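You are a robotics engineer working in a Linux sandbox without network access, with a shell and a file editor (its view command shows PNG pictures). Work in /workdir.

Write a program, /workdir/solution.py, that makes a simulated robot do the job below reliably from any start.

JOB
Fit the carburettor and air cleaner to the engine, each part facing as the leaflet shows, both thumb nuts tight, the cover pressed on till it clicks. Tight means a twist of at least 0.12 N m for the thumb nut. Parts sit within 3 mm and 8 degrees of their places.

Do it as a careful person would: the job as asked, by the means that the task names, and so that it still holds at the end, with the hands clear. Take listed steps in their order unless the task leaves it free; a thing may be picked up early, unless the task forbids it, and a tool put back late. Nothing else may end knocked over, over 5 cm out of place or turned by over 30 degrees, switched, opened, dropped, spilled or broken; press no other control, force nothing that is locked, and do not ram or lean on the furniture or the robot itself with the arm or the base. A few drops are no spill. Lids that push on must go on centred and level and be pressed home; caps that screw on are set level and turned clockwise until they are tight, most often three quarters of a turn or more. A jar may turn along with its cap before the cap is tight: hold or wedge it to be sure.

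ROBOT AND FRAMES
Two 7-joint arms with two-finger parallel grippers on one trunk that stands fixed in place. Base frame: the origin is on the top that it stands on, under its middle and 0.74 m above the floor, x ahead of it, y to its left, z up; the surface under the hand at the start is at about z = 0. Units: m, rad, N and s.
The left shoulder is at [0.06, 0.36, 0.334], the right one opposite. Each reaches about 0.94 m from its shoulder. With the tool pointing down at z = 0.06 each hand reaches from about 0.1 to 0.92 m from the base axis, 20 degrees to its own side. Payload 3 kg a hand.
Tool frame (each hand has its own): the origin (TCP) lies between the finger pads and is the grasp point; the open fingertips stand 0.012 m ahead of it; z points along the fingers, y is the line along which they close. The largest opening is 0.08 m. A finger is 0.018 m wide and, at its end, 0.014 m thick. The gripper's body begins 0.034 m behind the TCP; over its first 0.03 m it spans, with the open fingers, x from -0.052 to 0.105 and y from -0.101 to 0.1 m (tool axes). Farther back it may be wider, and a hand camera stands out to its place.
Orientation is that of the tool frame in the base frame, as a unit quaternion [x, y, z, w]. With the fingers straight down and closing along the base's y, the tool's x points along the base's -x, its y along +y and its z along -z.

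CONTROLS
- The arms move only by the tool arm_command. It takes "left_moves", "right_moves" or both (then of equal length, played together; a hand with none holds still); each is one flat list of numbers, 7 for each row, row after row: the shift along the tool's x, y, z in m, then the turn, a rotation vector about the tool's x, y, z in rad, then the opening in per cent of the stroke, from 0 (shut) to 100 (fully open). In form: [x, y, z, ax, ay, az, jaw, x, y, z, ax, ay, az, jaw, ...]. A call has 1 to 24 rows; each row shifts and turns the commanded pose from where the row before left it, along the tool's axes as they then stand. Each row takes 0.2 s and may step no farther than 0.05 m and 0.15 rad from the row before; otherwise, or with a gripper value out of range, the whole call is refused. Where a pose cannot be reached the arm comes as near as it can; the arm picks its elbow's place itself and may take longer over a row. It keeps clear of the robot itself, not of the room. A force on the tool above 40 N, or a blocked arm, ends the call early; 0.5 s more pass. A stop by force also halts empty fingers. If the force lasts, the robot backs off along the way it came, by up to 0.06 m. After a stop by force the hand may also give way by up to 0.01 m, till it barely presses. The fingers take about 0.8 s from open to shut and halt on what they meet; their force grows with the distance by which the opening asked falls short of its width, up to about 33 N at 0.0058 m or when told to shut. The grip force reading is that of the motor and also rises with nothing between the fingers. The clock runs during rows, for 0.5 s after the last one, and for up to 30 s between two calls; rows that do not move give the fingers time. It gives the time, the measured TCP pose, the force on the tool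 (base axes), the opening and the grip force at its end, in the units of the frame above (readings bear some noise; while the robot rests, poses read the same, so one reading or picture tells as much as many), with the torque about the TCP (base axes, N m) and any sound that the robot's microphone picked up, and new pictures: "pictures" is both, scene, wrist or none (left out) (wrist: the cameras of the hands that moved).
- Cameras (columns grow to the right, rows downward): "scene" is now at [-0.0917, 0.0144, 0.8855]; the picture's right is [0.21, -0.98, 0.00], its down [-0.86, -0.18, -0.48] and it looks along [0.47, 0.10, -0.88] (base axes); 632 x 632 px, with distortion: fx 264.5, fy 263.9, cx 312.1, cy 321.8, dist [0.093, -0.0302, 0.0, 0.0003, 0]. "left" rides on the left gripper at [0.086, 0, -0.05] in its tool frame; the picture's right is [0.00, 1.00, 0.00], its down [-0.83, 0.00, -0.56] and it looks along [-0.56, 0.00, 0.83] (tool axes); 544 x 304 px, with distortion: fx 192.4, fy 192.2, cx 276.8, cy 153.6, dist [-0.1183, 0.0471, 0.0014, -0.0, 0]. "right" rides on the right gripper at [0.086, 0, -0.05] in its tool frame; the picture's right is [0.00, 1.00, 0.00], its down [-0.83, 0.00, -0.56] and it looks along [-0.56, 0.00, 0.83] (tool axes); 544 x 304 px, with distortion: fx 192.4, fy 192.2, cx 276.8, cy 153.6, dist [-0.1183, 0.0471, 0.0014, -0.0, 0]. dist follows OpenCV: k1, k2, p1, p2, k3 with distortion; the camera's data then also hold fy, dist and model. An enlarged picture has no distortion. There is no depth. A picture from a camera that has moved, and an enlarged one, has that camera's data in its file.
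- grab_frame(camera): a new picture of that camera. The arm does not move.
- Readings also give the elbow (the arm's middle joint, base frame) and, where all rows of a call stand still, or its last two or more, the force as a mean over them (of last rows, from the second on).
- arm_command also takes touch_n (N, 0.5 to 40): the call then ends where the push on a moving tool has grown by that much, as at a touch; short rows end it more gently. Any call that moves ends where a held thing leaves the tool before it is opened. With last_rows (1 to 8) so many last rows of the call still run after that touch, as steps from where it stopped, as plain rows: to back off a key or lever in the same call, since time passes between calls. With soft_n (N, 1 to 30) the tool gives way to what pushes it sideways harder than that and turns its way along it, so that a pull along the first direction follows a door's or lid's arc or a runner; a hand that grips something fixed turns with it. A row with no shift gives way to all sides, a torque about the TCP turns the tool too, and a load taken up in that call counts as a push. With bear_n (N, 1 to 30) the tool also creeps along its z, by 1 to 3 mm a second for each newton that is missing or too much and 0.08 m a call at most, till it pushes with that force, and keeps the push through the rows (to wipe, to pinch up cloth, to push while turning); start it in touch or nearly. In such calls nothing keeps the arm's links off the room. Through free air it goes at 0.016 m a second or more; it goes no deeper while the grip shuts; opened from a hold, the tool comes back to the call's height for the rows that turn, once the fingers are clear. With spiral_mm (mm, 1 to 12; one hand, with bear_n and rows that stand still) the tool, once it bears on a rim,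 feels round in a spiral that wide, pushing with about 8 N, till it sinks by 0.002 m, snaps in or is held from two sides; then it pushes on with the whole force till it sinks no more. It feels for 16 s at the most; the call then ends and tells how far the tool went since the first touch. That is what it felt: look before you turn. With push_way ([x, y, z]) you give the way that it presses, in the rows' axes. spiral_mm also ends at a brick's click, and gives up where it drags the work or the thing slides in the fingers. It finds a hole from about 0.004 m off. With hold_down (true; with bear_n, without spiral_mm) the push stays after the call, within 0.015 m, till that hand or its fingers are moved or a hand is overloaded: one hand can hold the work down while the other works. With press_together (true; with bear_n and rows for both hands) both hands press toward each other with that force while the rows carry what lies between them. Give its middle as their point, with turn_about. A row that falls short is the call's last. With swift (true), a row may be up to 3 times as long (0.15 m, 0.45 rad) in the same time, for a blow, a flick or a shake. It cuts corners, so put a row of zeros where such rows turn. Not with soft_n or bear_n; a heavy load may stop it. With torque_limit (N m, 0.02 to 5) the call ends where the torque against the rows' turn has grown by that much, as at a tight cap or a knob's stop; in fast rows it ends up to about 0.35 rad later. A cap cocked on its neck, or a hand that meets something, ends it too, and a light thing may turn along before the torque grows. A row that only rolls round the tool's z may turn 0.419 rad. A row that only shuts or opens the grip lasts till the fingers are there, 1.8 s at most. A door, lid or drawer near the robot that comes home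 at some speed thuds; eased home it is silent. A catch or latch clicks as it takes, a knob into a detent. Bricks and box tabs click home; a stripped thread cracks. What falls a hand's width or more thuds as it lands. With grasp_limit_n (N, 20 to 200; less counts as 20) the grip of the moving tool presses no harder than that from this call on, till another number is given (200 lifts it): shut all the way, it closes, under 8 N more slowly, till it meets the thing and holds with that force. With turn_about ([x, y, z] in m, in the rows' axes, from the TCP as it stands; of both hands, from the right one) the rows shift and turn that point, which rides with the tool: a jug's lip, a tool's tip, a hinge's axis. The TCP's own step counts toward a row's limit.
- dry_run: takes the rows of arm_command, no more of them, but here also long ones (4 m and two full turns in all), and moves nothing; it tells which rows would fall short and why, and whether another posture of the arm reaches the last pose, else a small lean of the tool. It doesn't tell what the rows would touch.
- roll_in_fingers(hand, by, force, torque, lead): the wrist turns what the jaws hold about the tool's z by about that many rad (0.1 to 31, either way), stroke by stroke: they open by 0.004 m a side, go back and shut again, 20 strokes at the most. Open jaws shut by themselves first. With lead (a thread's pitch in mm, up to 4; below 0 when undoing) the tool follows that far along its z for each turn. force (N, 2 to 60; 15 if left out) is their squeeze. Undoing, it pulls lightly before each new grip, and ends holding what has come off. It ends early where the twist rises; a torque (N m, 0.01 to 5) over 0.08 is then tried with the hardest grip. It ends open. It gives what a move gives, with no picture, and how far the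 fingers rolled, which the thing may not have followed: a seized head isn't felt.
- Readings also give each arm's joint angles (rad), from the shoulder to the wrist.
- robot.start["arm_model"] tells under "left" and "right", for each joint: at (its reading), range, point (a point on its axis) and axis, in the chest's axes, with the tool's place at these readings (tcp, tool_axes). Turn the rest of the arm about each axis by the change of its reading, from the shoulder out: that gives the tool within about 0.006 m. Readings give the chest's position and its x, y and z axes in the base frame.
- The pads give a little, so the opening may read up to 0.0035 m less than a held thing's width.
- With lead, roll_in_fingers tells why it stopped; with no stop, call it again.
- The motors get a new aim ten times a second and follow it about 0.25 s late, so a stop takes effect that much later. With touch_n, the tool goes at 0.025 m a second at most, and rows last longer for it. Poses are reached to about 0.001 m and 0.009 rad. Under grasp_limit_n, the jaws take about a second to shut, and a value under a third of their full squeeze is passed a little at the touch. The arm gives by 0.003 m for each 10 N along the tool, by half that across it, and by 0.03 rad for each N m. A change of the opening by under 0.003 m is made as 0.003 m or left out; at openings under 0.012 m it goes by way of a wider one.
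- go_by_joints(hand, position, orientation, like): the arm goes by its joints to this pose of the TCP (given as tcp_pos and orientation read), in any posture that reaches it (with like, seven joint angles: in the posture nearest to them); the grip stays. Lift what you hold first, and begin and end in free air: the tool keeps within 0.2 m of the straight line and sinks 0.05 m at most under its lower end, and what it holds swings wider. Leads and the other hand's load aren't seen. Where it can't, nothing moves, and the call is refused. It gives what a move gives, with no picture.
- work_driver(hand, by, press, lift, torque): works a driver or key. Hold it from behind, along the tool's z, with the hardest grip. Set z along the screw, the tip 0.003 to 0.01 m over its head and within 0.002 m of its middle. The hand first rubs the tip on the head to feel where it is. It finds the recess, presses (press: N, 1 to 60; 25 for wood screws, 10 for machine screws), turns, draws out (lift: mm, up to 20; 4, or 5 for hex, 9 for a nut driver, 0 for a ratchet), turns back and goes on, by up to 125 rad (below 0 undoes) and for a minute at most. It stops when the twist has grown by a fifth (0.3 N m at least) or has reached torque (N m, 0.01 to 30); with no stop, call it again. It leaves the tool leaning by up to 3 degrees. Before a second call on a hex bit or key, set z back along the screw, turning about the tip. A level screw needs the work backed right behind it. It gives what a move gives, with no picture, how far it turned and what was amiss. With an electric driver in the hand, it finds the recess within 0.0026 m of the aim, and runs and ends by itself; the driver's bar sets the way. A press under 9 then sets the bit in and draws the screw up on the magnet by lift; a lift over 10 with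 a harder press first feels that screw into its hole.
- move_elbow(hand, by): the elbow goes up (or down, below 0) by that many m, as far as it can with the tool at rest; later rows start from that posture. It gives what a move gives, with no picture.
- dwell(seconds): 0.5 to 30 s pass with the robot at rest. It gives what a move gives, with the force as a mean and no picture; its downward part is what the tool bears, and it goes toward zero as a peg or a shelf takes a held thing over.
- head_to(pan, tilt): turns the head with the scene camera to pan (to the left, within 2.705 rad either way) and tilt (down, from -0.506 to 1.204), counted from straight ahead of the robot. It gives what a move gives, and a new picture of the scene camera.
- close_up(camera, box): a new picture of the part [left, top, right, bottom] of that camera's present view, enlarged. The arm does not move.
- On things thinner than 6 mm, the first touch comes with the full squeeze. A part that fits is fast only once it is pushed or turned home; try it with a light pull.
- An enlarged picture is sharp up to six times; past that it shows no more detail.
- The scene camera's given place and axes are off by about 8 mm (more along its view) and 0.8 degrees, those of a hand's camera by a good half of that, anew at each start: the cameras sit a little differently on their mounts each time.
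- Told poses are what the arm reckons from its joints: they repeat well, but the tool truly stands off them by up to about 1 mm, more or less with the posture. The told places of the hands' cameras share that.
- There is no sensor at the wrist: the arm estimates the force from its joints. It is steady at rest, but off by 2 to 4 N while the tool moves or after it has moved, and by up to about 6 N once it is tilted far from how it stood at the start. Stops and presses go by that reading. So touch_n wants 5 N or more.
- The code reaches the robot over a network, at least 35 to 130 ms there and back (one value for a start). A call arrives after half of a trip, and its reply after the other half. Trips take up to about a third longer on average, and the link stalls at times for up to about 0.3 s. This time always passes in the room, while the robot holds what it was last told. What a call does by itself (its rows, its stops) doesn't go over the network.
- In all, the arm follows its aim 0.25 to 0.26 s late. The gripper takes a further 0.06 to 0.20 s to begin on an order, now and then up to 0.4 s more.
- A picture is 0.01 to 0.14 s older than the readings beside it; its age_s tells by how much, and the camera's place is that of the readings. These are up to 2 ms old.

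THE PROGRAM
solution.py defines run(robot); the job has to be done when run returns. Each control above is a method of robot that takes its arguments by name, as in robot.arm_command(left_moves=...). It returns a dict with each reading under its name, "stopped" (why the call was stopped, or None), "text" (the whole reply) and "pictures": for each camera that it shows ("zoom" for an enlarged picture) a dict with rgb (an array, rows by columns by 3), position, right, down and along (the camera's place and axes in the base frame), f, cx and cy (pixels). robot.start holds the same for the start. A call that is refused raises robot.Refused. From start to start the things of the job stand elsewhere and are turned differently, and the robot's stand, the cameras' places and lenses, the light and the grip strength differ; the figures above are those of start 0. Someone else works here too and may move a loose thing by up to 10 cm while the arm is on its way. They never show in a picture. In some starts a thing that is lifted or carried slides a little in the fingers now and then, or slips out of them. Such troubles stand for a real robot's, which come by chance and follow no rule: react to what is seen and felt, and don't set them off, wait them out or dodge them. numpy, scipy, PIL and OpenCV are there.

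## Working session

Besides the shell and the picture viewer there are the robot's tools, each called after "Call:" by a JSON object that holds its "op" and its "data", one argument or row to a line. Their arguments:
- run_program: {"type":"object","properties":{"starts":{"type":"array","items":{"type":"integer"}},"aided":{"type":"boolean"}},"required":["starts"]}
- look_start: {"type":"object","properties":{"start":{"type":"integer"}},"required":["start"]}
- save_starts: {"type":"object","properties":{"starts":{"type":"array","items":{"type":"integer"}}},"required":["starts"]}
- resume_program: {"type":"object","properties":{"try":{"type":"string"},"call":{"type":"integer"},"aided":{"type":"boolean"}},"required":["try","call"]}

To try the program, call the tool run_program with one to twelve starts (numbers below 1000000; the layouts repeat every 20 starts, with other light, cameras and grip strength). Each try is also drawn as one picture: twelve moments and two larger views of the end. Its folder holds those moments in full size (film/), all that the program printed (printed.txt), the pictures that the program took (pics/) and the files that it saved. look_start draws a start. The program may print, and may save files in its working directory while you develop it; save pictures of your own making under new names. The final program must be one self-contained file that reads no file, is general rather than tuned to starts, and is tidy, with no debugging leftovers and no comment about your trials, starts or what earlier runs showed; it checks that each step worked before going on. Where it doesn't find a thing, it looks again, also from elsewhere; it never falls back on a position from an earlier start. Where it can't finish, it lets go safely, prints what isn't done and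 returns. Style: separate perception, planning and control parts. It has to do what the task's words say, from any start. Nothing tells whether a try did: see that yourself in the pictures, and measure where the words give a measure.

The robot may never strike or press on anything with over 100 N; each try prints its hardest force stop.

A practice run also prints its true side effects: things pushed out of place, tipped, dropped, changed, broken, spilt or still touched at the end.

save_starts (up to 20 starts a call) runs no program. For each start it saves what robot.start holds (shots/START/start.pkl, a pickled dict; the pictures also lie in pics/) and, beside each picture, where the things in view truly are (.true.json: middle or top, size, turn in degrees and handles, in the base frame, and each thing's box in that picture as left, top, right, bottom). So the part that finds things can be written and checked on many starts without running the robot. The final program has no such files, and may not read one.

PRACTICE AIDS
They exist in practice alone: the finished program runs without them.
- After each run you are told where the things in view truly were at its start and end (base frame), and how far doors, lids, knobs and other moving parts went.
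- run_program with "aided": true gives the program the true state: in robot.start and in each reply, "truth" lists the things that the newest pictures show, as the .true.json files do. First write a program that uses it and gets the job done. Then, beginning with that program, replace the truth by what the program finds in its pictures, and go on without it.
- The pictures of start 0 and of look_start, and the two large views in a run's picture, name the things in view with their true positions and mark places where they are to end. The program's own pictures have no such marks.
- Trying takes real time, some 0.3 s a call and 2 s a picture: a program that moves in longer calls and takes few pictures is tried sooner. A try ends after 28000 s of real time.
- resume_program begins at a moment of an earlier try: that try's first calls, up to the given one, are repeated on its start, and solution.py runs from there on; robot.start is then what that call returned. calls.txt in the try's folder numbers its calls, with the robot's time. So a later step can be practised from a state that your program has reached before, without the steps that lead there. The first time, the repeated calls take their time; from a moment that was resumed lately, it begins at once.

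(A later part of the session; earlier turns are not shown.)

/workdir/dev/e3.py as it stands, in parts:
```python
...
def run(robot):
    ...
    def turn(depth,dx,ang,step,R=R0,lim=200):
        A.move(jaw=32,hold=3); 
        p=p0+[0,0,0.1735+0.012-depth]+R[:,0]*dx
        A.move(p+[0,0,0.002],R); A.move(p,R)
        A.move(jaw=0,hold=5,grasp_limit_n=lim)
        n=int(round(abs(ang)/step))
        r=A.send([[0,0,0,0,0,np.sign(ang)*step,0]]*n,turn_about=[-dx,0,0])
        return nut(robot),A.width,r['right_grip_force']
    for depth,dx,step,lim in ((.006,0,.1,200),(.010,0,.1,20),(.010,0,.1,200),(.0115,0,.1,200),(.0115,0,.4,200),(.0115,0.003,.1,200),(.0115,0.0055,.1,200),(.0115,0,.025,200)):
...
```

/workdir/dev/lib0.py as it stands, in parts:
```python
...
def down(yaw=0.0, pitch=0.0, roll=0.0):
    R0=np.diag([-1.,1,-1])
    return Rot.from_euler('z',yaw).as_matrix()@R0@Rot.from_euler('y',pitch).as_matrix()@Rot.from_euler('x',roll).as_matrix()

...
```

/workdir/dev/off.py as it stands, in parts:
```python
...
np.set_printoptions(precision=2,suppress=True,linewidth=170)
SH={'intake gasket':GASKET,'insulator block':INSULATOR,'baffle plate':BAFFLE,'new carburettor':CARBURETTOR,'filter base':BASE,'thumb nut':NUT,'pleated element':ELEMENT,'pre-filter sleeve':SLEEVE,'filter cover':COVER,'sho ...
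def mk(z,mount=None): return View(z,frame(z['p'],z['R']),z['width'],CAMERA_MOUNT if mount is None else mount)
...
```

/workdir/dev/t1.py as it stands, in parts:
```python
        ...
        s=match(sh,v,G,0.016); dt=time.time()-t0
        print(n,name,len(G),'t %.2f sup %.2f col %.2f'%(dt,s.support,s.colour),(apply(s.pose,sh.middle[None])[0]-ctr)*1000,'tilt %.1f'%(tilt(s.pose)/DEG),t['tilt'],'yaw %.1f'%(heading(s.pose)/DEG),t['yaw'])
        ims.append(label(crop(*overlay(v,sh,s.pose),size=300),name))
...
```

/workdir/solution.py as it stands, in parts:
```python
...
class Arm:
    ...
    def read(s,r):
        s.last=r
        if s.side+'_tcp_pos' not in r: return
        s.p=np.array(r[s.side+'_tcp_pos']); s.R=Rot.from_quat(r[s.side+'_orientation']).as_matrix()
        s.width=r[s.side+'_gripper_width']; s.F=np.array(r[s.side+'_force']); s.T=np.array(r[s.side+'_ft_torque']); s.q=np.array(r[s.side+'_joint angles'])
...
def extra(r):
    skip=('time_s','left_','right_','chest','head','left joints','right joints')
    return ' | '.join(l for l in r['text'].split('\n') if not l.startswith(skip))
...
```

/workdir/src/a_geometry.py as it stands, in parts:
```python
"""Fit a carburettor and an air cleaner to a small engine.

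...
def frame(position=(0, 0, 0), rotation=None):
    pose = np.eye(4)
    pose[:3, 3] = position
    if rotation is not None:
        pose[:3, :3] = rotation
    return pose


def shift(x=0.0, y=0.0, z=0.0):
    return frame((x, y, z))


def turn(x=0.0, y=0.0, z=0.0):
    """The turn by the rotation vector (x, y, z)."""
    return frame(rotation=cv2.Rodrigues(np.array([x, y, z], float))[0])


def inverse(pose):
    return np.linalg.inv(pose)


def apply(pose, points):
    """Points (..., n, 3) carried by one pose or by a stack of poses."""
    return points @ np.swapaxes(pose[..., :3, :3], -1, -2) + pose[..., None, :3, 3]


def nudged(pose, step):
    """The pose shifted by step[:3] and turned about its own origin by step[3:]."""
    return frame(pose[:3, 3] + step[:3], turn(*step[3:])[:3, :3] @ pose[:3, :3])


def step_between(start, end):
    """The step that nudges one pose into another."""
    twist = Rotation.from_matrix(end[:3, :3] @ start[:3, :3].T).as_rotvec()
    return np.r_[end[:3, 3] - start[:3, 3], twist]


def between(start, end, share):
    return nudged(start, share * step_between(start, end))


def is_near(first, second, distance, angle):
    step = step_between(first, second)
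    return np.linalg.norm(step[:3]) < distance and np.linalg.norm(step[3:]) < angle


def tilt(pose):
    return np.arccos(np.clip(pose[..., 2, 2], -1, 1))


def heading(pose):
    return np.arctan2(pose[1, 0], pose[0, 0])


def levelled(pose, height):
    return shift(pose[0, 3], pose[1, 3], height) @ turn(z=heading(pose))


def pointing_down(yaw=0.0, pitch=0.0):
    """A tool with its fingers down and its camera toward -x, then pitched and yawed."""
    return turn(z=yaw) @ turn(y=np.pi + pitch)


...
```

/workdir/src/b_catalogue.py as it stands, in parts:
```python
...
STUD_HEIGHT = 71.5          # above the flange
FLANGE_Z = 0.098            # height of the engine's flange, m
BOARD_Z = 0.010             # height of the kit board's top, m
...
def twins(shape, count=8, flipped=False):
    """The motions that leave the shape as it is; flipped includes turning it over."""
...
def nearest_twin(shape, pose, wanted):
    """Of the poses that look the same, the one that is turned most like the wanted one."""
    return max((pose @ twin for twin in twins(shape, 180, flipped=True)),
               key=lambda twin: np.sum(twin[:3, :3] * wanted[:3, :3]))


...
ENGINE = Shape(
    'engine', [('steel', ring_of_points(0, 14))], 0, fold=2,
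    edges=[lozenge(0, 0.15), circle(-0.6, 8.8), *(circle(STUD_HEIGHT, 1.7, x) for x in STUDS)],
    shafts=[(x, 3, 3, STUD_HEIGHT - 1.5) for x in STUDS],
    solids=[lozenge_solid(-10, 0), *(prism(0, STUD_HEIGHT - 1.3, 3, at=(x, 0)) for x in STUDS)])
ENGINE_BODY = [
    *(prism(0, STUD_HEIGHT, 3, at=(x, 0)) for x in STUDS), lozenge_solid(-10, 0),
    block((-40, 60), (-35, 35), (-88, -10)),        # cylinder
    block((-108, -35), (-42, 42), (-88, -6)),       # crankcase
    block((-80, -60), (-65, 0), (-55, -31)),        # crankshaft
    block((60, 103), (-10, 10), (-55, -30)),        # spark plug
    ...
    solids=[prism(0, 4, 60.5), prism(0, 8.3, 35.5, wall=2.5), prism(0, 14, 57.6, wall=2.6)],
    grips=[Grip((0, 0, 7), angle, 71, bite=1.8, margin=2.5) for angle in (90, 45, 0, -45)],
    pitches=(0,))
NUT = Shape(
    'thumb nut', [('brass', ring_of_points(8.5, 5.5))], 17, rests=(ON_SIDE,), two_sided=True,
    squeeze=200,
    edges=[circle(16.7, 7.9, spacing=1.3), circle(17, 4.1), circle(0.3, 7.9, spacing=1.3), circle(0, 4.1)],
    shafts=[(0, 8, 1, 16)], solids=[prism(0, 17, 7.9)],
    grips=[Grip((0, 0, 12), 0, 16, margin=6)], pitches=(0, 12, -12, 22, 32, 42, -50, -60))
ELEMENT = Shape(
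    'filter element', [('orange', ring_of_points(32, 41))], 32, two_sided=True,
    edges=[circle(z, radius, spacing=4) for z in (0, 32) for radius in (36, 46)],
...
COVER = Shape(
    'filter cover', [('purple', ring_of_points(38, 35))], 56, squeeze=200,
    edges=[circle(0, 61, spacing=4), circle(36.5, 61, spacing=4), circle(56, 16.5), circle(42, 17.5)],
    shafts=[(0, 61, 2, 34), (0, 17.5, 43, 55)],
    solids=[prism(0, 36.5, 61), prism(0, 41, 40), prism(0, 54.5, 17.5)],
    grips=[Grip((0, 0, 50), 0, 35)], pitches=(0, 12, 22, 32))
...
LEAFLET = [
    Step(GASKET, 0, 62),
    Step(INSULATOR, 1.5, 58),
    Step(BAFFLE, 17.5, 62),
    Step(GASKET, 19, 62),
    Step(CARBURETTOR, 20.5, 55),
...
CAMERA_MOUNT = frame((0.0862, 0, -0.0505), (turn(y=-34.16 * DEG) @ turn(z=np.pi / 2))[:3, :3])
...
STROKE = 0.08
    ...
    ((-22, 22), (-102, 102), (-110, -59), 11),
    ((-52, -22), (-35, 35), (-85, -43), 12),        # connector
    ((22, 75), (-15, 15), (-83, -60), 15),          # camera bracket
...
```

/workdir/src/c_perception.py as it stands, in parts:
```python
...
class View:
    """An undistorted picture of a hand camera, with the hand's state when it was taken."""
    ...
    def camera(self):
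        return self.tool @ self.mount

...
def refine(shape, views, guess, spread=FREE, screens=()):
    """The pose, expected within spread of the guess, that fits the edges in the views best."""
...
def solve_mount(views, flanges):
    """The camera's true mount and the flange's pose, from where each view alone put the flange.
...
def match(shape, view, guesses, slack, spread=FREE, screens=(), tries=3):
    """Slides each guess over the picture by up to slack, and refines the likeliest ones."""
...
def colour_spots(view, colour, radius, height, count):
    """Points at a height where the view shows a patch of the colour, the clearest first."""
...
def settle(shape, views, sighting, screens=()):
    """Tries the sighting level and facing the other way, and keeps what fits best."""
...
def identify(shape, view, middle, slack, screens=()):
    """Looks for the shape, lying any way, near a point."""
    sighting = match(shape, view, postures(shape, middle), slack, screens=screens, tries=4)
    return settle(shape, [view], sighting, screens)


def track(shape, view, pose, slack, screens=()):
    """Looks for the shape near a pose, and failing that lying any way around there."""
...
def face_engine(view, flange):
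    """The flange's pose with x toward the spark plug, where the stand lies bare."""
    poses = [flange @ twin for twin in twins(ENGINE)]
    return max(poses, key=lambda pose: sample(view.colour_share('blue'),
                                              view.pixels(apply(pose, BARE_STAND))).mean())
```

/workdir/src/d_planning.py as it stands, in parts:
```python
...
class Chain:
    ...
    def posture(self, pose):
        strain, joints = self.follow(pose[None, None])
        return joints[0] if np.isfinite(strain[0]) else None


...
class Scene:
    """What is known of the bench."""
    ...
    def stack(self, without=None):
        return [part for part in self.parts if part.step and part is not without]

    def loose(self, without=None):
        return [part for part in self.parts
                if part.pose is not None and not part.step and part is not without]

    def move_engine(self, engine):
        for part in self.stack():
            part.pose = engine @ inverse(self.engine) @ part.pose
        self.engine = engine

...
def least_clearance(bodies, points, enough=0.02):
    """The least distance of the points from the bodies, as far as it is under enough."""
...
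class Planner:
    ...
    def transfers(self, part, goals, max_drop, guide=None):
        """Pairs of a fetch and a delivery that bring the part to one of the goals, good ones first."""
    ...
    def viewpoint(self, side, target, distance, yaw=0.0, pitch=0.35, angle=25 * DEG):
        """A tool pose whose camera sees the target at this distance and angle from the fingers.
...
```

```bash
cd /workdir && sed -i 's/((-52, -22), (-35, 35), (-85, -43), 12)/((-52, -30), (-35, 35), (-85, -43), 12)/; s/Grip((0, 0, 7), angle, 71, bite=1.8, margin=2.5)/Grip((0, 0, 7), angle, 71, bite=1.8, margin=2)/' src/b_catalogue.py && cat > src/e_control.py <<'E'


# =============================================================================
# Control
# =============================================================================

ROW_TIME, ROWS_PER_CALL = 0.2, 24
ROW_TURN, ROW_ROLL = 0.13, 0.415            # rad in a row, and in a row that only rolls
FAST, STEADY, SLOW = 0.2, 0.1, 0.025        # m/s
TOUCH = 7.0                                 # N


class Setback(Exception):
    """Something did not go as planned; the step may be tried again."""


class Hand:
    """One arm with its gripper and its camera."""

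    def __init__(self, robot, side):
        self.robot, self.side = robot, side
        self.lens = robot.start['pictures'][side]
        self.mount = CAMERA_MOUNT
        self.jaws = STROKE
        self.note(robot.start)

    def note(self, reply, aim=None):
        """Takes in a reply. Rows go on from the aim, about which the measured pose scatters."""
        self.pose = frame(reply[self.side + '_tcp_pos'],
                          Rotation.from_quat(reply[self.side + '_orientation']).as_matrix())
        self.opening = reply[self.side + '_gripper_width']
        self.joints = np.array(reply[self.side + '_joint angles'])
        self.force = np.array(reply[self.side + '_force'])
        self.stopped, self.text = reply['stopped'], reply['text']
        self.aim = self.pose if aim is None or self.stopped else aim

    def play(self, rows, **options):
        """Plays rows of shift, turn and opening. Returns whether all of them ran."""
        for first in range(0, len(rows), ROWS_PER_CALL):
            call, aim = np.array(rows[first:first + ROWS_PER_CALL], float), self.aim
            for row in call:
                aim = aim @ shift(*row[:3]) @ turn(*row[3:6])
            call[:, 6] *= 100 / STROKE
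            self.note(self.robot.arm_command(**{self.side + '_moves': call.ravel().tolist()}, **options), aim)
            if self.stopped:
                return False
        return True

    def rows(self, stops, speed):
        """Rows along straight lines through the stops."""
        rows, here = [], self.aim
        for stop in stops:
            step = step_between(here, stop)
            count = max(np.linalg.norm(step[:3]) / (speed * ROW_TIME), np.linalg.norm(step[3:]) / ROW_TURN)
            count = int(np.ceil(count - 1e-6))
            for _ in range(count):
                axes = here[:3, :3].T
                rows.append([*(axes @ step[:3] / count), *(axes @ step[3:] / count), self.jaws])
                here = nudged(here, step / count)
        return rows

    def arrive(self, target):
        if not is_near(self.pose, target, 4 * MM, 2 * DEG):
            self.aim = self.pose
            raise Setback('the arm fell short')
        self.aim = between(self.aim, self.pose, 0.25)

    def glide(self, *stops, speed=STEADY):
        if not self.play(self.rows(stops, speed)):
            raise Setback('the arm met something')
        self.arrive(stops[-1])

    def feel(self, target, force=TOUCH):
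        """Moves slowly till the tool touches something. Returns how far it stayed short."""
        self.play(self.rows([target], SLOW), touch_n=force)
        return np.linalg.norm(self.pose[:3, 3] - target[:3, 3])

    def can_follow(self, stops):
        rows = np.array(self.rows(stops, FAST)[:ROWS_PER_CALL])
        rows[:, 6] *= 100 / STROKE
        reply = self.robot.dry_run(**{self.side + '_moves': rows.ravel().tolist()})
        return 'every row is in reach' in reply['text']

    def travel(self, target, joints):
        """Goes by the joints through free air. Returns whether the robot would."""
        try:
            reply = self.robot.go_by_joints(
                hand=self.side, position=target[:3, 3].tolist(), like=joints.tolist(),
                orientation=Rotation.from_matrix(target[:3, :3]).as_quat().tolist())
        except self.robot.Refused:
            return False
        self.note(reply, target)
        self.arrive(target)
        return True

    def open(self, opening):
        self.jaws = opening
        self.play([[0] * 6 + [opening]] * 2)

    def shut(self, force):
        self.jaws = 0.0
        self.play([[0] * 7] * 2, grasp_limit_n=force)

    def roll_rows(self, angle, opening):
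        count = int(np.ceil(abs(angle) / ROW_ROLL))
        return [[0] * 5 + [angle / count, opening]] * count

    def roll(self, angle):
        if not self.play(self.roll_rows(angle, self.jaws)):
            raise Setback('the fingers met something as they turned')

    def stroke(self, angle, push):
        """Grips hard, leans on what it holds and turns it; then lets go and winds back."""
        opening = self.jaws
        rows = [[0] * 7, [0, 0, push, 0, 0, 0, 0], *self.roll_rows(angle, 0),
                [0] * 6 + [opening], [0, 0, -push, 0, 0, 0, opening], *self.roll_rows(-angle, opening)]
        if not self.play(rows, grasp_limit_n=200):
            raise Setback('a stroke was stopped')

    def look(self, points=None, margin=0.0):
        """A view that takes in the points and a margin round them; without points, all there is."""
        size = np.array(self.lens['rgb'].shape[1::-1])
        low, high = np.zeros(2), size
        if points is not None:
            local = apply(inverse(self.pose @ self.mount), np.atleast_2d(points))
            local[:, 2] = np.maximum(local[:, 2], 0.03)
            corners = np.vstack([local + (x * margin, y * margin, 0) for x in (-1, 1) for y in (-1, 1)])
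            corners[:, :2] = np.clip(corners[:, :2] / corners[:, 2:], -1.6, 1.6) * corners[:, 2:]
            matrix = np.array([[self.lens['f'], 0, self.lens['cx']], [0, self.lens['f'], self.lens['cy']], [0, 0, 1]])
            pixels = cv2.projectPoints(corners, np.zeros(3), np.zeros(3), matrix, np.array(self.lens['dist']))[0][:, 0]
            half = np.clip(np.ptp(pixels, axis=0) / 2, size / 12, size / 2)
            middle = np.clip((pixels.min(0) + pixels.max(0)) / 2, half, size - half)
            low, high = middle - half, middle + half
        reply = self.robot.close_up(camera=self.side, box=[int(edge) for edge in (*low, *high)])
        return View(reply['pictures']['zoom'], self.pose, self.opening, self.mount)
E
cat > src/f_job.py <<'E'


# =============================================================================
# The job
# =============================================================================

ATTEMPTS = 6
STROKE_TURN = 10 * ROW_ROLL


class GiveUp(Exception):
    """The job cannot be finished."""


def outline_points(shape, pose):
    return apply(pose, shape.edges[::3, :3])


def is_sure(sighting):
    return sighting.support > 0.6 and sighting.merit > 0.75


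class Job:
    def __init__(self, robot):
        self.scene = Scene()
        self.planner = Planner(robot.start, self.scene)
        self.hands = {side: Hand(robot, side) for side in SIDES}
        self.hand = None            # the one at work
        self.way_out = []           # poses that lead it back up to free air
        self.held = None
        self.calibrated, self.parked, self.done = set(), set(), []

    def run(self):
        self.find_engine()
        self.search(self.scene.parts)
        for step in LEAFLET:
            self.fit(step)
            self.done.append(step)

    # ---- getting about ------------------------------------------------------

    def withdraw(self):
        if self.way_out:
            way, self.way_out = self.way_out, []
            self.hand.glide(way[0])
            if way[1:]:
                self.hand.glide(*way[1:], speed=FAST)

    def go(self, hand, pose):
        joints = self.planner.chains[hand.side].posture(pose)
        return joints is not None and hand.travel(pose, joints)

    def park(self, side):
        if side not in self.parked:
            self.go(self.hands[side], shift(0.3, 0.66 * SIDES[side], 0.38) @ pointing_down(0.9 * SIDES[side]))
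            self.parked.add(side)

    def take_turn(self, side):
        """Puts one hand to work, with the other out of its way."""
        self.withdraw()
        self.park(next(other for other in SIDES if other != side))
        self.parked.discard(side)
        self.hand = self.hands[side]
        if side not in self.calibrated and self.scene.engine is not None:
            self.calibrate()
        return self.hand

    # ---- looking ------------------------------------------------------------

    def overview(self, side, x, y):
        """The whole picture of a hand's camera from high over a place on the bench, or None."""
        hand = self.take_turn(side)
        return hand.look() if self.go(hand, shift(x, y, 0.42) @ pointing_down(0, 0.35)) else None

    def find_engine(self):
        for side, y in (('right', -0.1), ('left', 0.1), ('right', -0.3), ('left', 0.3)):
            view = self.overview(side, 0.365, y)
            for _, spot in colour_spots(view, 'blue', 0.11, 0.02, 2) if view else ():
                spot[2] = FLANGE_Z
                if not self.go(self.hand, self.planner.viewpoint(side, spot, 0.34)):
                    continue
                sighting = identify(ENGINE, self.hand.look(spot, 0.1), spot, 0.07)
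                if is_sure(sighting):
                    engine = face_engine(self.hand.look(spot, 0.18), levelled(sighting.pose, FLANGE_Z))
                    self.scene.engine = self.scene.bench = engine
                    return
        raise GiveUp('the engine is not to be seen')

    def calibrate(self):
        """Finds how the camera sits on the hand, from views of the flange from several sides."""
        hand, engine = self.hand, self.scene.engine
        target = engine[:3, 3] + (0, 0, STUD_HEIGHT * MM / 2)
        views, flanges = [], []
        for distance, yaw, pitch, angle in ((0.34, 0, 0.35, 12), (0.21, -75, 0, 38), (0.22, 0, -0.1, 32),
                                            (0.21, 105, 0, 38), (0.24, 20, 0.3, 52), (0.26, -40, 0.1, 30),
                                            (0.26, 60, 0.1, 30)):
            if len(views) == 5:
                break
            if self.go(hand, self.planner.viewpoint(hand.side, target, distance, yaw * DEG, pitch, angle * DEG)):
                view = hand.look(outline_points(ENGINE, engine), 0.025)
                sighting = match(ENGINE, view, [engine @ turn(z=a) for a in (-0.06, 0, 0.06)], 0.03)
                if is_sure(sighting):
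                    views.append(view)
                    flanges.append(sighting.pose)
        if len(views) < 3:
            raise GiveUp(f'the {hand.side} camera does not make out the flange')
        hand.mount, flange, _ = solve_mount(views, flanges)
        self.scene.move_engine(nearest_twin(ENGINE, levelled(flange, FLANGE_Z), engine))
        self.calibrated.add(hand.side)

    def search(self, parts):
        """Looks over the bench, from one place after another, till the parts are found."""
        middle = self.scene.bench[1, 3]
        for x, y in ((0.365, -0.24), (0.365, 0.24), (0.33, 0.05), (0.33, -0.05), (0.33, 0.42), (0.33, -0.42),
                     (0.45, -0.15), (0.45, 0.15)):
            missing = [part for part in parts if part.pose is None]
            if not missing:
                return
            view = self.overview('left' if y > 0 else 'right', x, middle + y)
            for part in sorted(missing, key=lambda part: -part.shape.radius) if view else ():
                self.seek(part, view)

    def seek(self, part, overview):
        """Zooms in on the patches of the part's colour till one of them is the part."""
        shape, scene = part.shape, self.scene
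        colour, points = shape.colours[0]
        radius = 1.25 * np.hypot(*points[0, :2]) + 2 * MM
        for _, spot in colour_spots(overview, colour, radius, BOARD_Z + shape.height, 6):
            taken = [(ENGINE_BODY, scene.engine)] + [other.body for other in scene.loose() + scene.stack()]
            if abs(spot[1] - overview.camera[1, 3]) > 0.33 or least_clearance(taken, spot[None]) < 3 * MM:
                continue
            spot[2] = BOARD_Z + max(shape.height / 2, 8 * MM)
            slack = 0.008 + shape.radius / 2
            sighting = identify(shape, self.hand.look(spot, shape.radius + slack), spot, slack)
            middle = apply(sighting.pose, shape.middle[None])
            if is_sure(sighting) and all(np.linalg.norm(other.middle - middle) > shape.radius
                                         for other in scene.loose() if other.shape is shape):
                part.pose = sighting.pose
                return

    def screens(self, without=None):
        """What may hide a thing on the engine from the camera."""
        bodies = [part.body for part in self.scene.stack() if part.shape is not without]
        if self.held:
            bodies.append((self.held.shape.solids, self.hand.pose @ inverse(self.hold)))
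        return bodies if without is ENGINE else bodies + [(ENGINE.solids[1:], self.scene.engine)]

    def sight_guide(self, step):
        """Measures again what the step's part is lined up with."""
        guide, pose = step.guide, self.scene.guide(step)
        view = self.hand.look(outline_points(guide, pose), 0.006)
        sighting = match(guide, view, [pose], 0.004, LEVEL, self.screens(guide))
        if sighting.support < 0.6:
            raise Setback(f'the {guide.name} is not where it was')
        self.scene.move_engine(sighting.pose @ inverse(pose) @ self.scene.engine)

    def sight_held(self):
        """Measures how the part sits in the fingers."""
        hand, part = self.hand, self.held
        pose = hand.pose @ inverse(self.hold)
        sighting = match(part.shape, hand.look(outline_points(part.shape, pose), 0.008), [pose], 0.006)
        if not is_sure(sighting):
            raise Setback('it is not in the fingers as it should be')
        self.hold = inverse(nearest_twin(part.shape, sighting.pose, pose)) @ hand.pose

    # ---- handling -----------------------------------------------------------

    def fit(self, step):
        for _ in range(ATTEMPTS):
            try:
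                return self.attempt(step)
            except Setback as setback:
                print(f'{step.shape.name}: {setback}')
                self.recover()
        raise GiveUp(f'the {step.shape.name} would not go on')

    def recover(self):
        if self.held:
            raise GiveUp('held')
        self.withdraw()

    def attempt(self, step):
        scene, shape = self.scene, step.shape
        spare = [part for part in scene.parts if part.shape is shape and not part.step]
        part = next((part for part in spare if part.pose is not None), spare[0])
        self.search([part])
        if part.pose is None:
            raise GiveUp(f'the {shape.name} is not to be found')
        goals = [scene.seat(step) @ twin for twin in twins(shape)]
        for fetch, delivery in self.planner.transfers(part, goals, (step.guided - step.level) * MM, step.guide):
            if self.approach(part, fetch):
                break
        else:
            raise GiveUp(f'the {shape.name} is out of reach')
        self.pick(part, fetch)
        self.insert(part, step, fetch.grip, delivery)
        self.check_seated(part, step)
        if shape is NUT:
            self.tighten(part, step)

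    def approach(self, part, fetch):
        """Takes the hand to the top of the way down. Returns whether the arm can go all of it."""
        hand = self.take_turn(fetch.side)
        grasp = part.pose @ fetch.hold
        return hand.travel(fetch.gate, fetch.joints) and hand.can_follow([grasp @ shift(z=-HOVER), grasp])

    def pick(self, part, fetch):
        hand, shape, planned, views = self.hand, part.shape, part.pose, []
        hand.jaws = fetch.grip.opening
        for back, speed in ((HOVER, FAST), (NEAR, STEADY)):
            self.way_out.insert(0, hand.aim)
            hand.glide(part.pose @ fetch.hold @ shift(z=-back), speed=speed)
            views.append(hand.look(outline_points(shape, part.pose), 0.015))
            sighting = track(shape, views[-1], part.pose, 0.012)
            if not is_sure(sighting):
                part.pose = None
                raise Setback('it is no longer where it was')
            if len(views) > 1 and is_near(sighting.pose, part.pose, 3 * MM, 8 * DEG):
                sighting = settle(shape, views, refine(shape, views, sighting.pose))
            part.pose = nearest_twin(shape, sighting.pose, planned)
            if not is_near(part.pose, planned, 0.015, 12 * DEG):
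                raise Setback('it lies otherwise than it seemed')
        grasp = part.pose @ fetch.hold
        hand.glide(grasp @ shift(z=-0.8 * NEAR), speed=SLOW)
        if hand.feel(grasp) > 3 * MM:
            raise Setback('the fingers touched something on the way down')
        hand.shut(shape.squeeze)
        if not self.is_gripping(fetch.grip):
            hand.open(fetch.grip.opening)
            raise Setback('the fingers did not close on it')
        self.held, self.hold = part, inverse(part.pose) @ hand.pose
        self.withdraw()

    def is_gripping(self, grip):
        return max(grip.width - 5, 1) < self.hand.opening / MM < grip.width + 2.5

    def insert(self, part, step, grip, delivery):
        hand, scene = self.hand, self.scene
        if not hand.travel(delivery.gate, delivery.joints):
            raise Setback('the arm cannot take it to the engine')
        for _ in range(3):
            self.sight_held()
            self.sight_guide(step)
            goal = nearest_twin(part.shape, scene.seat(step), delivery.goal)
            entry = shift(z=scene.top() + ENTRY - goal[2, 3]) @ goal
            self.way_out = [shift(z=0.03) @ entry @ self.hold, delivery.gate]
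            hand.glide(self.way_out[0], shift(z=0.004) @ entry @ self.hold)
            self.sight_held()
            hand.glide(entry @ self.hold, speed=SLOW)
            hand.feel(shift(z=delivery.drop - 1.5 * MM) @ goal @ self.hold)
            level = (hand.pose @ inverse(self.hold) @ frame(part.shape.middle))[2, 3] - part.shape.height / 2
            if level - scene.engine[2, 3] < step.guided * MM:
                break
            self.withdraw()
        else:
            raise Setback('it does not find its place')
        if part.shape is COVER:
            self.press_cover()
        hand.open(grip.release)
        self.held, part.step, part.pose = None, step, scene.seat(step)
        self.withdraw()

    def press_cover(self):
        hand = self.hand
        hand.play([[0, 0, 0.001, 0, 0, 0, 0]] * 16)

    def check_seated(self, part, step):
        shape = part.shape
        view = self.hand.look(outline_points(shape, part.pose), 0.012)
        guesses = [shift(z=rise * MM) @ part.pose for rise in ((6.5,) if shape is NUT else (0,))]
        sighting = match(shape, view, guesses, 0.004, screens=[(ENGINE.solids[1:], self.scene.engine)])
        self.last_check = sighting

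    def tighten(self, part, step):
        hand, chain = self.hand, self.planner.chains[self.hand.side]
        seat = self.scene.seat(step)
        grip = NUT.grips[0]
        reach = seat[:2, 3] - chain.shoulder[:2]
        tool = frame(seat[:3, 3] + (0, 0, NUT.height + 2 * MM)) @ pointing_down(np.arctan2(reach[1], reach[0]))
        gate = shift(z=0.07) @ tool
        if not self.go(hand, gate):
            raise Setback('the nut is out of reach')
        hand.jaws = grip.release + 2 * MM
        self.way_out = [gate]
        hand.glide(shift(z=0.025) @ tool)
        nut = self.sight_nut(shift(z=6.5 * MM) @ seat)
        tool[:2, 3] = nut[:2, 3]
        hand.glide(shift(z=0.022) @ tool, speed=SLOW)
        if hand.feel(tool) > 3 * MM:
            raise Setback('the fingers touched something on the way down')
        middle = (chain.low[6] + chain.high[6]) / 2
        hand.roll((middle - hand.joints[6]) * chain.roll_sense - STROKE_TURN / 2)
        for _ in range(16):
            hand.stroke(STROKE_TURN, 1.0 * MM)
            nut = self.sight_nut(nut)
        self.withdraw()

    def sight_nut(self, pose):
        view = self.hand.look(outline_points(NUT, pose), 0.008)
        return match(NUT, view, [pose], 0.003, LEVEL).pose


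def run(robot):
    job = Job(robot)
    try:
        job.run()
    except GiveUp as why:
        print(f'Not finished: {why}.')
E
python3 -c "
import pickle
s=pickle.load(open('/workdir/shots/0/start.pkl','rb')); print({k:(v if k!='rgb' else v.shape) for k,v in s['pictures']['left'].items()})"
```

```text
{'position': array([0.3672, 0.4966, 0.432 ]), 'right': array([-2.7e-03,  1.0e+00,  4.0e-04]), 'down': array([0.8263, 0.002 , 0.5633]), 'along': array([ 0.5633,  0.0019, -0.8263]), 'f': 192.4, 'cx': 276.8, 'cy': 153.6, 'fy': 192.2, 'dist': array([-0.1183,  0.0471,  0.0014, -0.    ,  0.    ]), 'model': 'radial', 'age_s': 0.12, 'rgb': (304, 544, 3)}
```

```bash
cd /workdir && cat > dev/harness.py <<'E'


# ---------------- development harness (not part of the final program) ----------------
import pickle, time, traceback, os, sys
np.set_printoptions(precision=1, suppress=True, linewidth=220)
START = int(os.getcwd().rsplit('start', 1)[-1]) if 'start' in os.getcwd() else -1
VIEWS, STATE = [], {'t': 0.0, 'truth': None, 'job': None}
NAMES = {'gasket': 'intake gasket', 'carburettor': 'new carburettor', 'filter element': 'pleated element', 'engine': 'short engine'}
def log(*a):
    with open('log.txt', 'a') as f: print('%6.1f' % STATE['t'], *a, file=f)
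def extra(r):
    skip = ('time_s', 'left_', 'right_', 'chest', 'head', 'left joints', 'right joints', 'truth')
    return ' | '.join(l for l in r['text'].split('\n') if l and not l.startswith(skip))[:400]
class Spy:
    def __init__(s, robot): s.r, s.start, s.Refused, s.n = robot, robot.start, robot.Refused, 0
    def __getattr__(s, name):
        def call(**k):
            s.n += 1
            try: r = getattr(s.r, name)(**k)
            except s.Refused as e:
                log('#%d' % s.n, name, 'REFUSED', e); raise
            STATE['t'] = r.get('time_s', STATE['t'])
            if name == 'close_up': STATE['truth'] = r.get('truth'); return r
            if name == 'dry_run':
                if 'every row is in reach' not in r['text']: log('#%d' % s.n, 'DRY', r['text'][:500].replace('\n', ' | '))
                return r
            side = k.get('hand') or ('left' if 'left_moves' in k else 'right')
            o = {a: b for a, b in k.items() if a not in ('left_moves', 'right_moves', 'hand', 'position', 'orientation', 'like')}
            log('#%d' % s.n, side[0], name[:3], len(k.get(side + '_moves', [])) // 7, o or '', 'p', np.array(r[side + '_tcp_pos']) * 1000, 'F', np.array(r[side + '_force']),
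                'w %.1f g %.0f' % (r[side + '_gripper_width'] * 1000, r[side + '_grip_force']), 'q', np.array(r[side + '_joint angles']), extra(r))
            return r
        return call
_look = Hand.look
def look(self, *a, **k):
    v = _look(self, *a, **k); v.index = len(VIEWS); v.truth = STATE['truth']
    VIEWS.append(dict(jpg=cv2.imencode('.png', v.rgb, [cv2.IMWRITE_PNG_COMPRESSION, 1])[1], f=v.focal, cx=v.centre[0], cy=v.centre[1], tool=self.pose, width=self.opening, mount=self.mount,
                      side=self.side, tag=sys._getframe(1).f_code.co_name, truth=v.truth, t=STATE['t'], fits=[]))
    return v
Hand.look = look
DEPTH = [0]
def spy_fit(fn):
    def call(shape, views, *a, **k):
        DEPTH[0] += 1
        try: s = fn(shape, views, *a, **k)
        finally: DEPTH[0] -= 1
        if DEPTH[0] == 0:
            v = views[-1] if isinstance(views, list) else views
            c = apply(s.pose, shape.middle[None])[0]; msg = ''
            ts = [t for t in v.truth or [] if t['name'] == NAMES.get(shape.name, shape.name)]
            if ts:
                t = min(ts, key=lambda t: np.linalg.norm(c - t['centre'])); tc = np.array(t['centre'])
                if shape is ENGINE: tc += (0, -0.005, 0.008)
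                if shape is BAFFLE: tc[2] -= 0.0112
                if shape is CARBURETTOR: tc -= s.pose[:3, :3] @ np.array([-0.002, -0.0075, 0])
                msg = 'ERR %s true tilt %s yaw %s' % ((c - tc) * 1000, t['tilt'], t['yaw'])
            log('   v%d' % v.index, sys._getframe(1).f_code.co_name, fn.__name__, shape.name, 'sup %.2f col %.2f' % (s.support, s.colour), c * 1000, 'tilt %.1f yaw %.1f' % (tilt(s.pose) / DEG, heading(s.pose) / DEG), msg)
            screens = k.get('screens', next((x for x in a if isinstance(x, list) and x and isinstance(x[0], tuple)), ()))
            VIEWS[v.index]['fits'].append((shape.name, s.pose, s.support, s.colour, screens))
        return s
    return call
match, identify, track, settle, refine = map(spy_fit, (match, identify, track, settle, refine))
_solve_mount = solve_mount
def solve_mount(views, flanges):
    r = _solve_mount(views, flanges); log('MOUNT', step_between(CAMERA_MOUNT, r[0]) * 1000, 'flange', r[1][:3, 3] * 1000, 'yaw %.2f' % (heading(r[1]) / DEG), 'misfit', r[2] * 1000)
    return r
_approach = Job.approach
def approach(self, part, fetch):
    log('PLAN', part.shape.name, fetch.side, 'angle', fetch.grip.angle, 'relpitch %.0f tilt %.0f cost %.2f' % (180 - tilt(fetch.hold) / DEG, 180 - tilt(part.pose @ fetch.hold) / DEG, fetch.cost), fetch.joints)
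    return _approach(self, part, fetch)
Job.approach = approach
_fit = Job.fit
def fit(self, step):
    log('=====', step.shape.name, 'cpu %.1f' % time.process_time(), 'real %.0f' % (time.time() - T0))
    try: return _fit(self, step)
    finally: pickle.dump(VIEWS, open('views.pkl', 'wb'))
Job.fit = fit
_print = print
def print(*a, **k):
    if 'file' not in k: log('PRINT', *a)
    _print(*a, **k)
T0 = time.time()
_run = run
def run(robot):
    try: _run(Spy(robot))
    except Exception:
        log(traceback.format_exc()); _print(traceback.format_exc()[-300:])
    log('END cpu %.1f' % time.process_time(), 'real %.0f' % (time.time() - T0))
    pickle.dump(VIEWS, open('views.pkl', 'wb'))
E
cat > dev/build.sh <<'E'
#!/bin/bash
# build.sh final | build.sh [extra files]
cd /workdir
if [ "$1" = final ]; then cat src/[a-f]_*.py > solution.py; else cat src/[a-f]_*.py dev/harness.py "$@" > solution.py; fi
python3 -c "import ast;ast.parse(open('/workdir/solution.py').read())" && wc -l solution.py
E
chmod +x dev/build.sh
cat > dev/x1.py <<'E'
# no nuts; extra views of leaflet, cover and base
LEAFLET[:] = [s for s in LEAFLET if s.shape is not NUT]
_search = Job.search
def search(self, parts):
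    _search(self, parts)
    if len(parts) > 1:
        hand = self.hand; y = self.scene.bench[1, 3]
        if self.go(hand, shift(0.48, y, 0.33) @ pointing_down(0, 0)): hand.look(np.array([0.64, y, 0.13]), 0.24)
        for part in self.scene.parts:
            if part.shape in (COVER, BASE) and part.pose is not None and START % 20 in (1, 6):
                hand = self.take_turn('right')
                for yaw in (-40, 40, 100):
                    if self.go(hand, self.planner.viewpoint('right', part.middle, 0.26, yaw * DEG, -0.1, 42 * DEG)):
                        track(part.shape, hand.look(outline_points(part.shape, part.pose), 0.01), part.pose, 0.01)
Job.search = search
E
dev/build.sh dev/x1.py
```

```text
1533 solution.py
```

Call:
{"op": "run_program", "data": {
  "starts": [6,19],
  "aided": true
}}

```text
start 6: the program ran to its end; ended at 194 s after 183 calls; force stops 0; side effects: ca gasket1 is still touched; picture: runs/016_start6/film.png
truly, at the start (base frame, m): intake gasket middle [0.29, 0.225, 0.02], turned -90.0 degrees; insulator block middle [0.168, 0.203, 0.008], turned 176.0 degrees; baffle plate middle [0.299, 0.415, 0.031], turned -90.0 degrees; intake gasket middle [0.37, 0.225, 0.02], turned -90.0 degrees; new carburettor middle [0.461, 0.392, 0.027], turned -107.0 degrees; filter base middle [0.437, -0.145, 0.017], turned -90.0 degrees; pleated element middle [0.503, -0.282, 0.026], turned 12.0 degrees; pre-filter sleeve middle [0.288, -0.14, 0.025], turned -90.0 degrees; thumb nut middle [0.442, 0.271, 0.019], turned 10.0 degrees; thumb nut middle [0.18, 0.026, 0.009], turned 162.0 degrees; filter cover middle [0.27, -0.319, 0.038], turned -19.0 degrees; intake leaflet middle [0.652, 0.042, 0.133], turned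 -89.0 degrees; short engine middle [0.375, 0.055, 0.09], turned -90.0 degrees; intake kit board middle [0.375, 0.05, 0.01], turned -90.0 degrees
truly, at the end (base frame, m): baffle plate middle [0.374, 0.05, 0.127], turned -90.0 degrees; intake gasket middle [0.375, 0.048, 0.231], turned -90.0 degrees; new carburettor middle [0.461, 0.392, 0.027], turned -107.0 degrees; filter base middle [0.437, -0.145, 0.017], turned -90.0 degrees; pleated element middle [0.503, -0.282, 0.026], turned 12.0 degrees; pre-filter sleeve middle [0.288, -0.14, 0.025], turned -90.0 degrees; thumb nut middle [0.442, 0.271, 0.019], turned 10.0 degrees; thumb nut middle [0.18, 0.026, 0.009], turned 162.0 degrees; filter cover middle [0.27, -0.319, 0.038], turned -19.0 degrees; short engine middle [0.375, 0.055, 0.09], turned -90.0 degrees; intake kit board middle [0.375, 0.05, 0.01], turned -90.0 degrees; intake leaflet middle [0.652, 0.042, 0.133], turned -89.0 degrees
gasket: it does not find its place
Not finished: held.

start 19: the program ran to its end; ended at 76 s after 92 calls; force stops 0; side effects: none; picture: runs/016_start19/film.png
truly, at the start (base frame, m): intake gasket middle [0.29, 0.025, 0.02], turned -90.0 degrees; insulator block middle [0.262, 0.129, 0.018], turned 147.0 degrees; baffle plate middle [0.299, 0.215, 0.031], turned -90.0 degrees; intake gasket middle [0.37, 0.025, 0.02], turned -90.0 degrees; new carburettor middle [0.441, 0.158, 0.027], turned -155.0 degrees; filter base middle [0.437, -0.345, 0.017], turned -90.0 degrees; pleated element middle [0.505, -0.548, 0.024], turned -114.0 degrees; pre-filter sleeve middle [0.288, -0.34, 0.025], turned -90.0 degrees; thumb nut middle [0.229, -0.096, 0.019], turned -42.0 degrees; filter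 cover middle [0.279, -0.555, 0.037], turned -176.0 degrees; intake leaflet middle [0.644, -0.129, 0.133], turned -91.0 degrees; short engine middle [0.375, -0.145, 0.09], turned -90.0 degrees; intake kit board middle [0.375, -0.15, 0.01], turned -90.0 degrees
truly, at the end (base frame, m): intake gasket middle [0.29, 0.025, 0.02], turned -90.0 degrees; insulator block middle [0.262, 0.129, 0.018], turned 147.0 degrees; baffle plate middle [0.299, 0.215, 0.031], turned -90.0 degrees; intake gasket middle [0.37, 0.025, 0.02], turned -90.0 degrees; new carburettor middle [0.441, 0.158, 0.027], turned -155.0 degrees; filter base middle [0.437, -0.345, 0.017], turned -90.0 degrees; pleated element middle [0.505, -0.548, 0.024], turned -114.0 degrees; pre-filter sleeve middle [0.288, -0.34, 0.025], turned -90.0 degrees; thumb nut middle [0.229, -0.096, 0.019], turned -42.0 degrees; thumb nut middle [0.228, -0.162, 0.019], turned -72.0 degrees; filter cover middle [0.279, -0.555, 0.037], turned -176.0 degrees; intake leaflet middle [0.644, -0.129, 0.133], turned -91.0 degrees; short engine middle [0.375, -0.145, 0.09], turned -90.0 degrees; intake kit board middle [0.375, -0.15, 0.01], turned -90.0 degrees
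Not finished: the gasket is out of reach.
```

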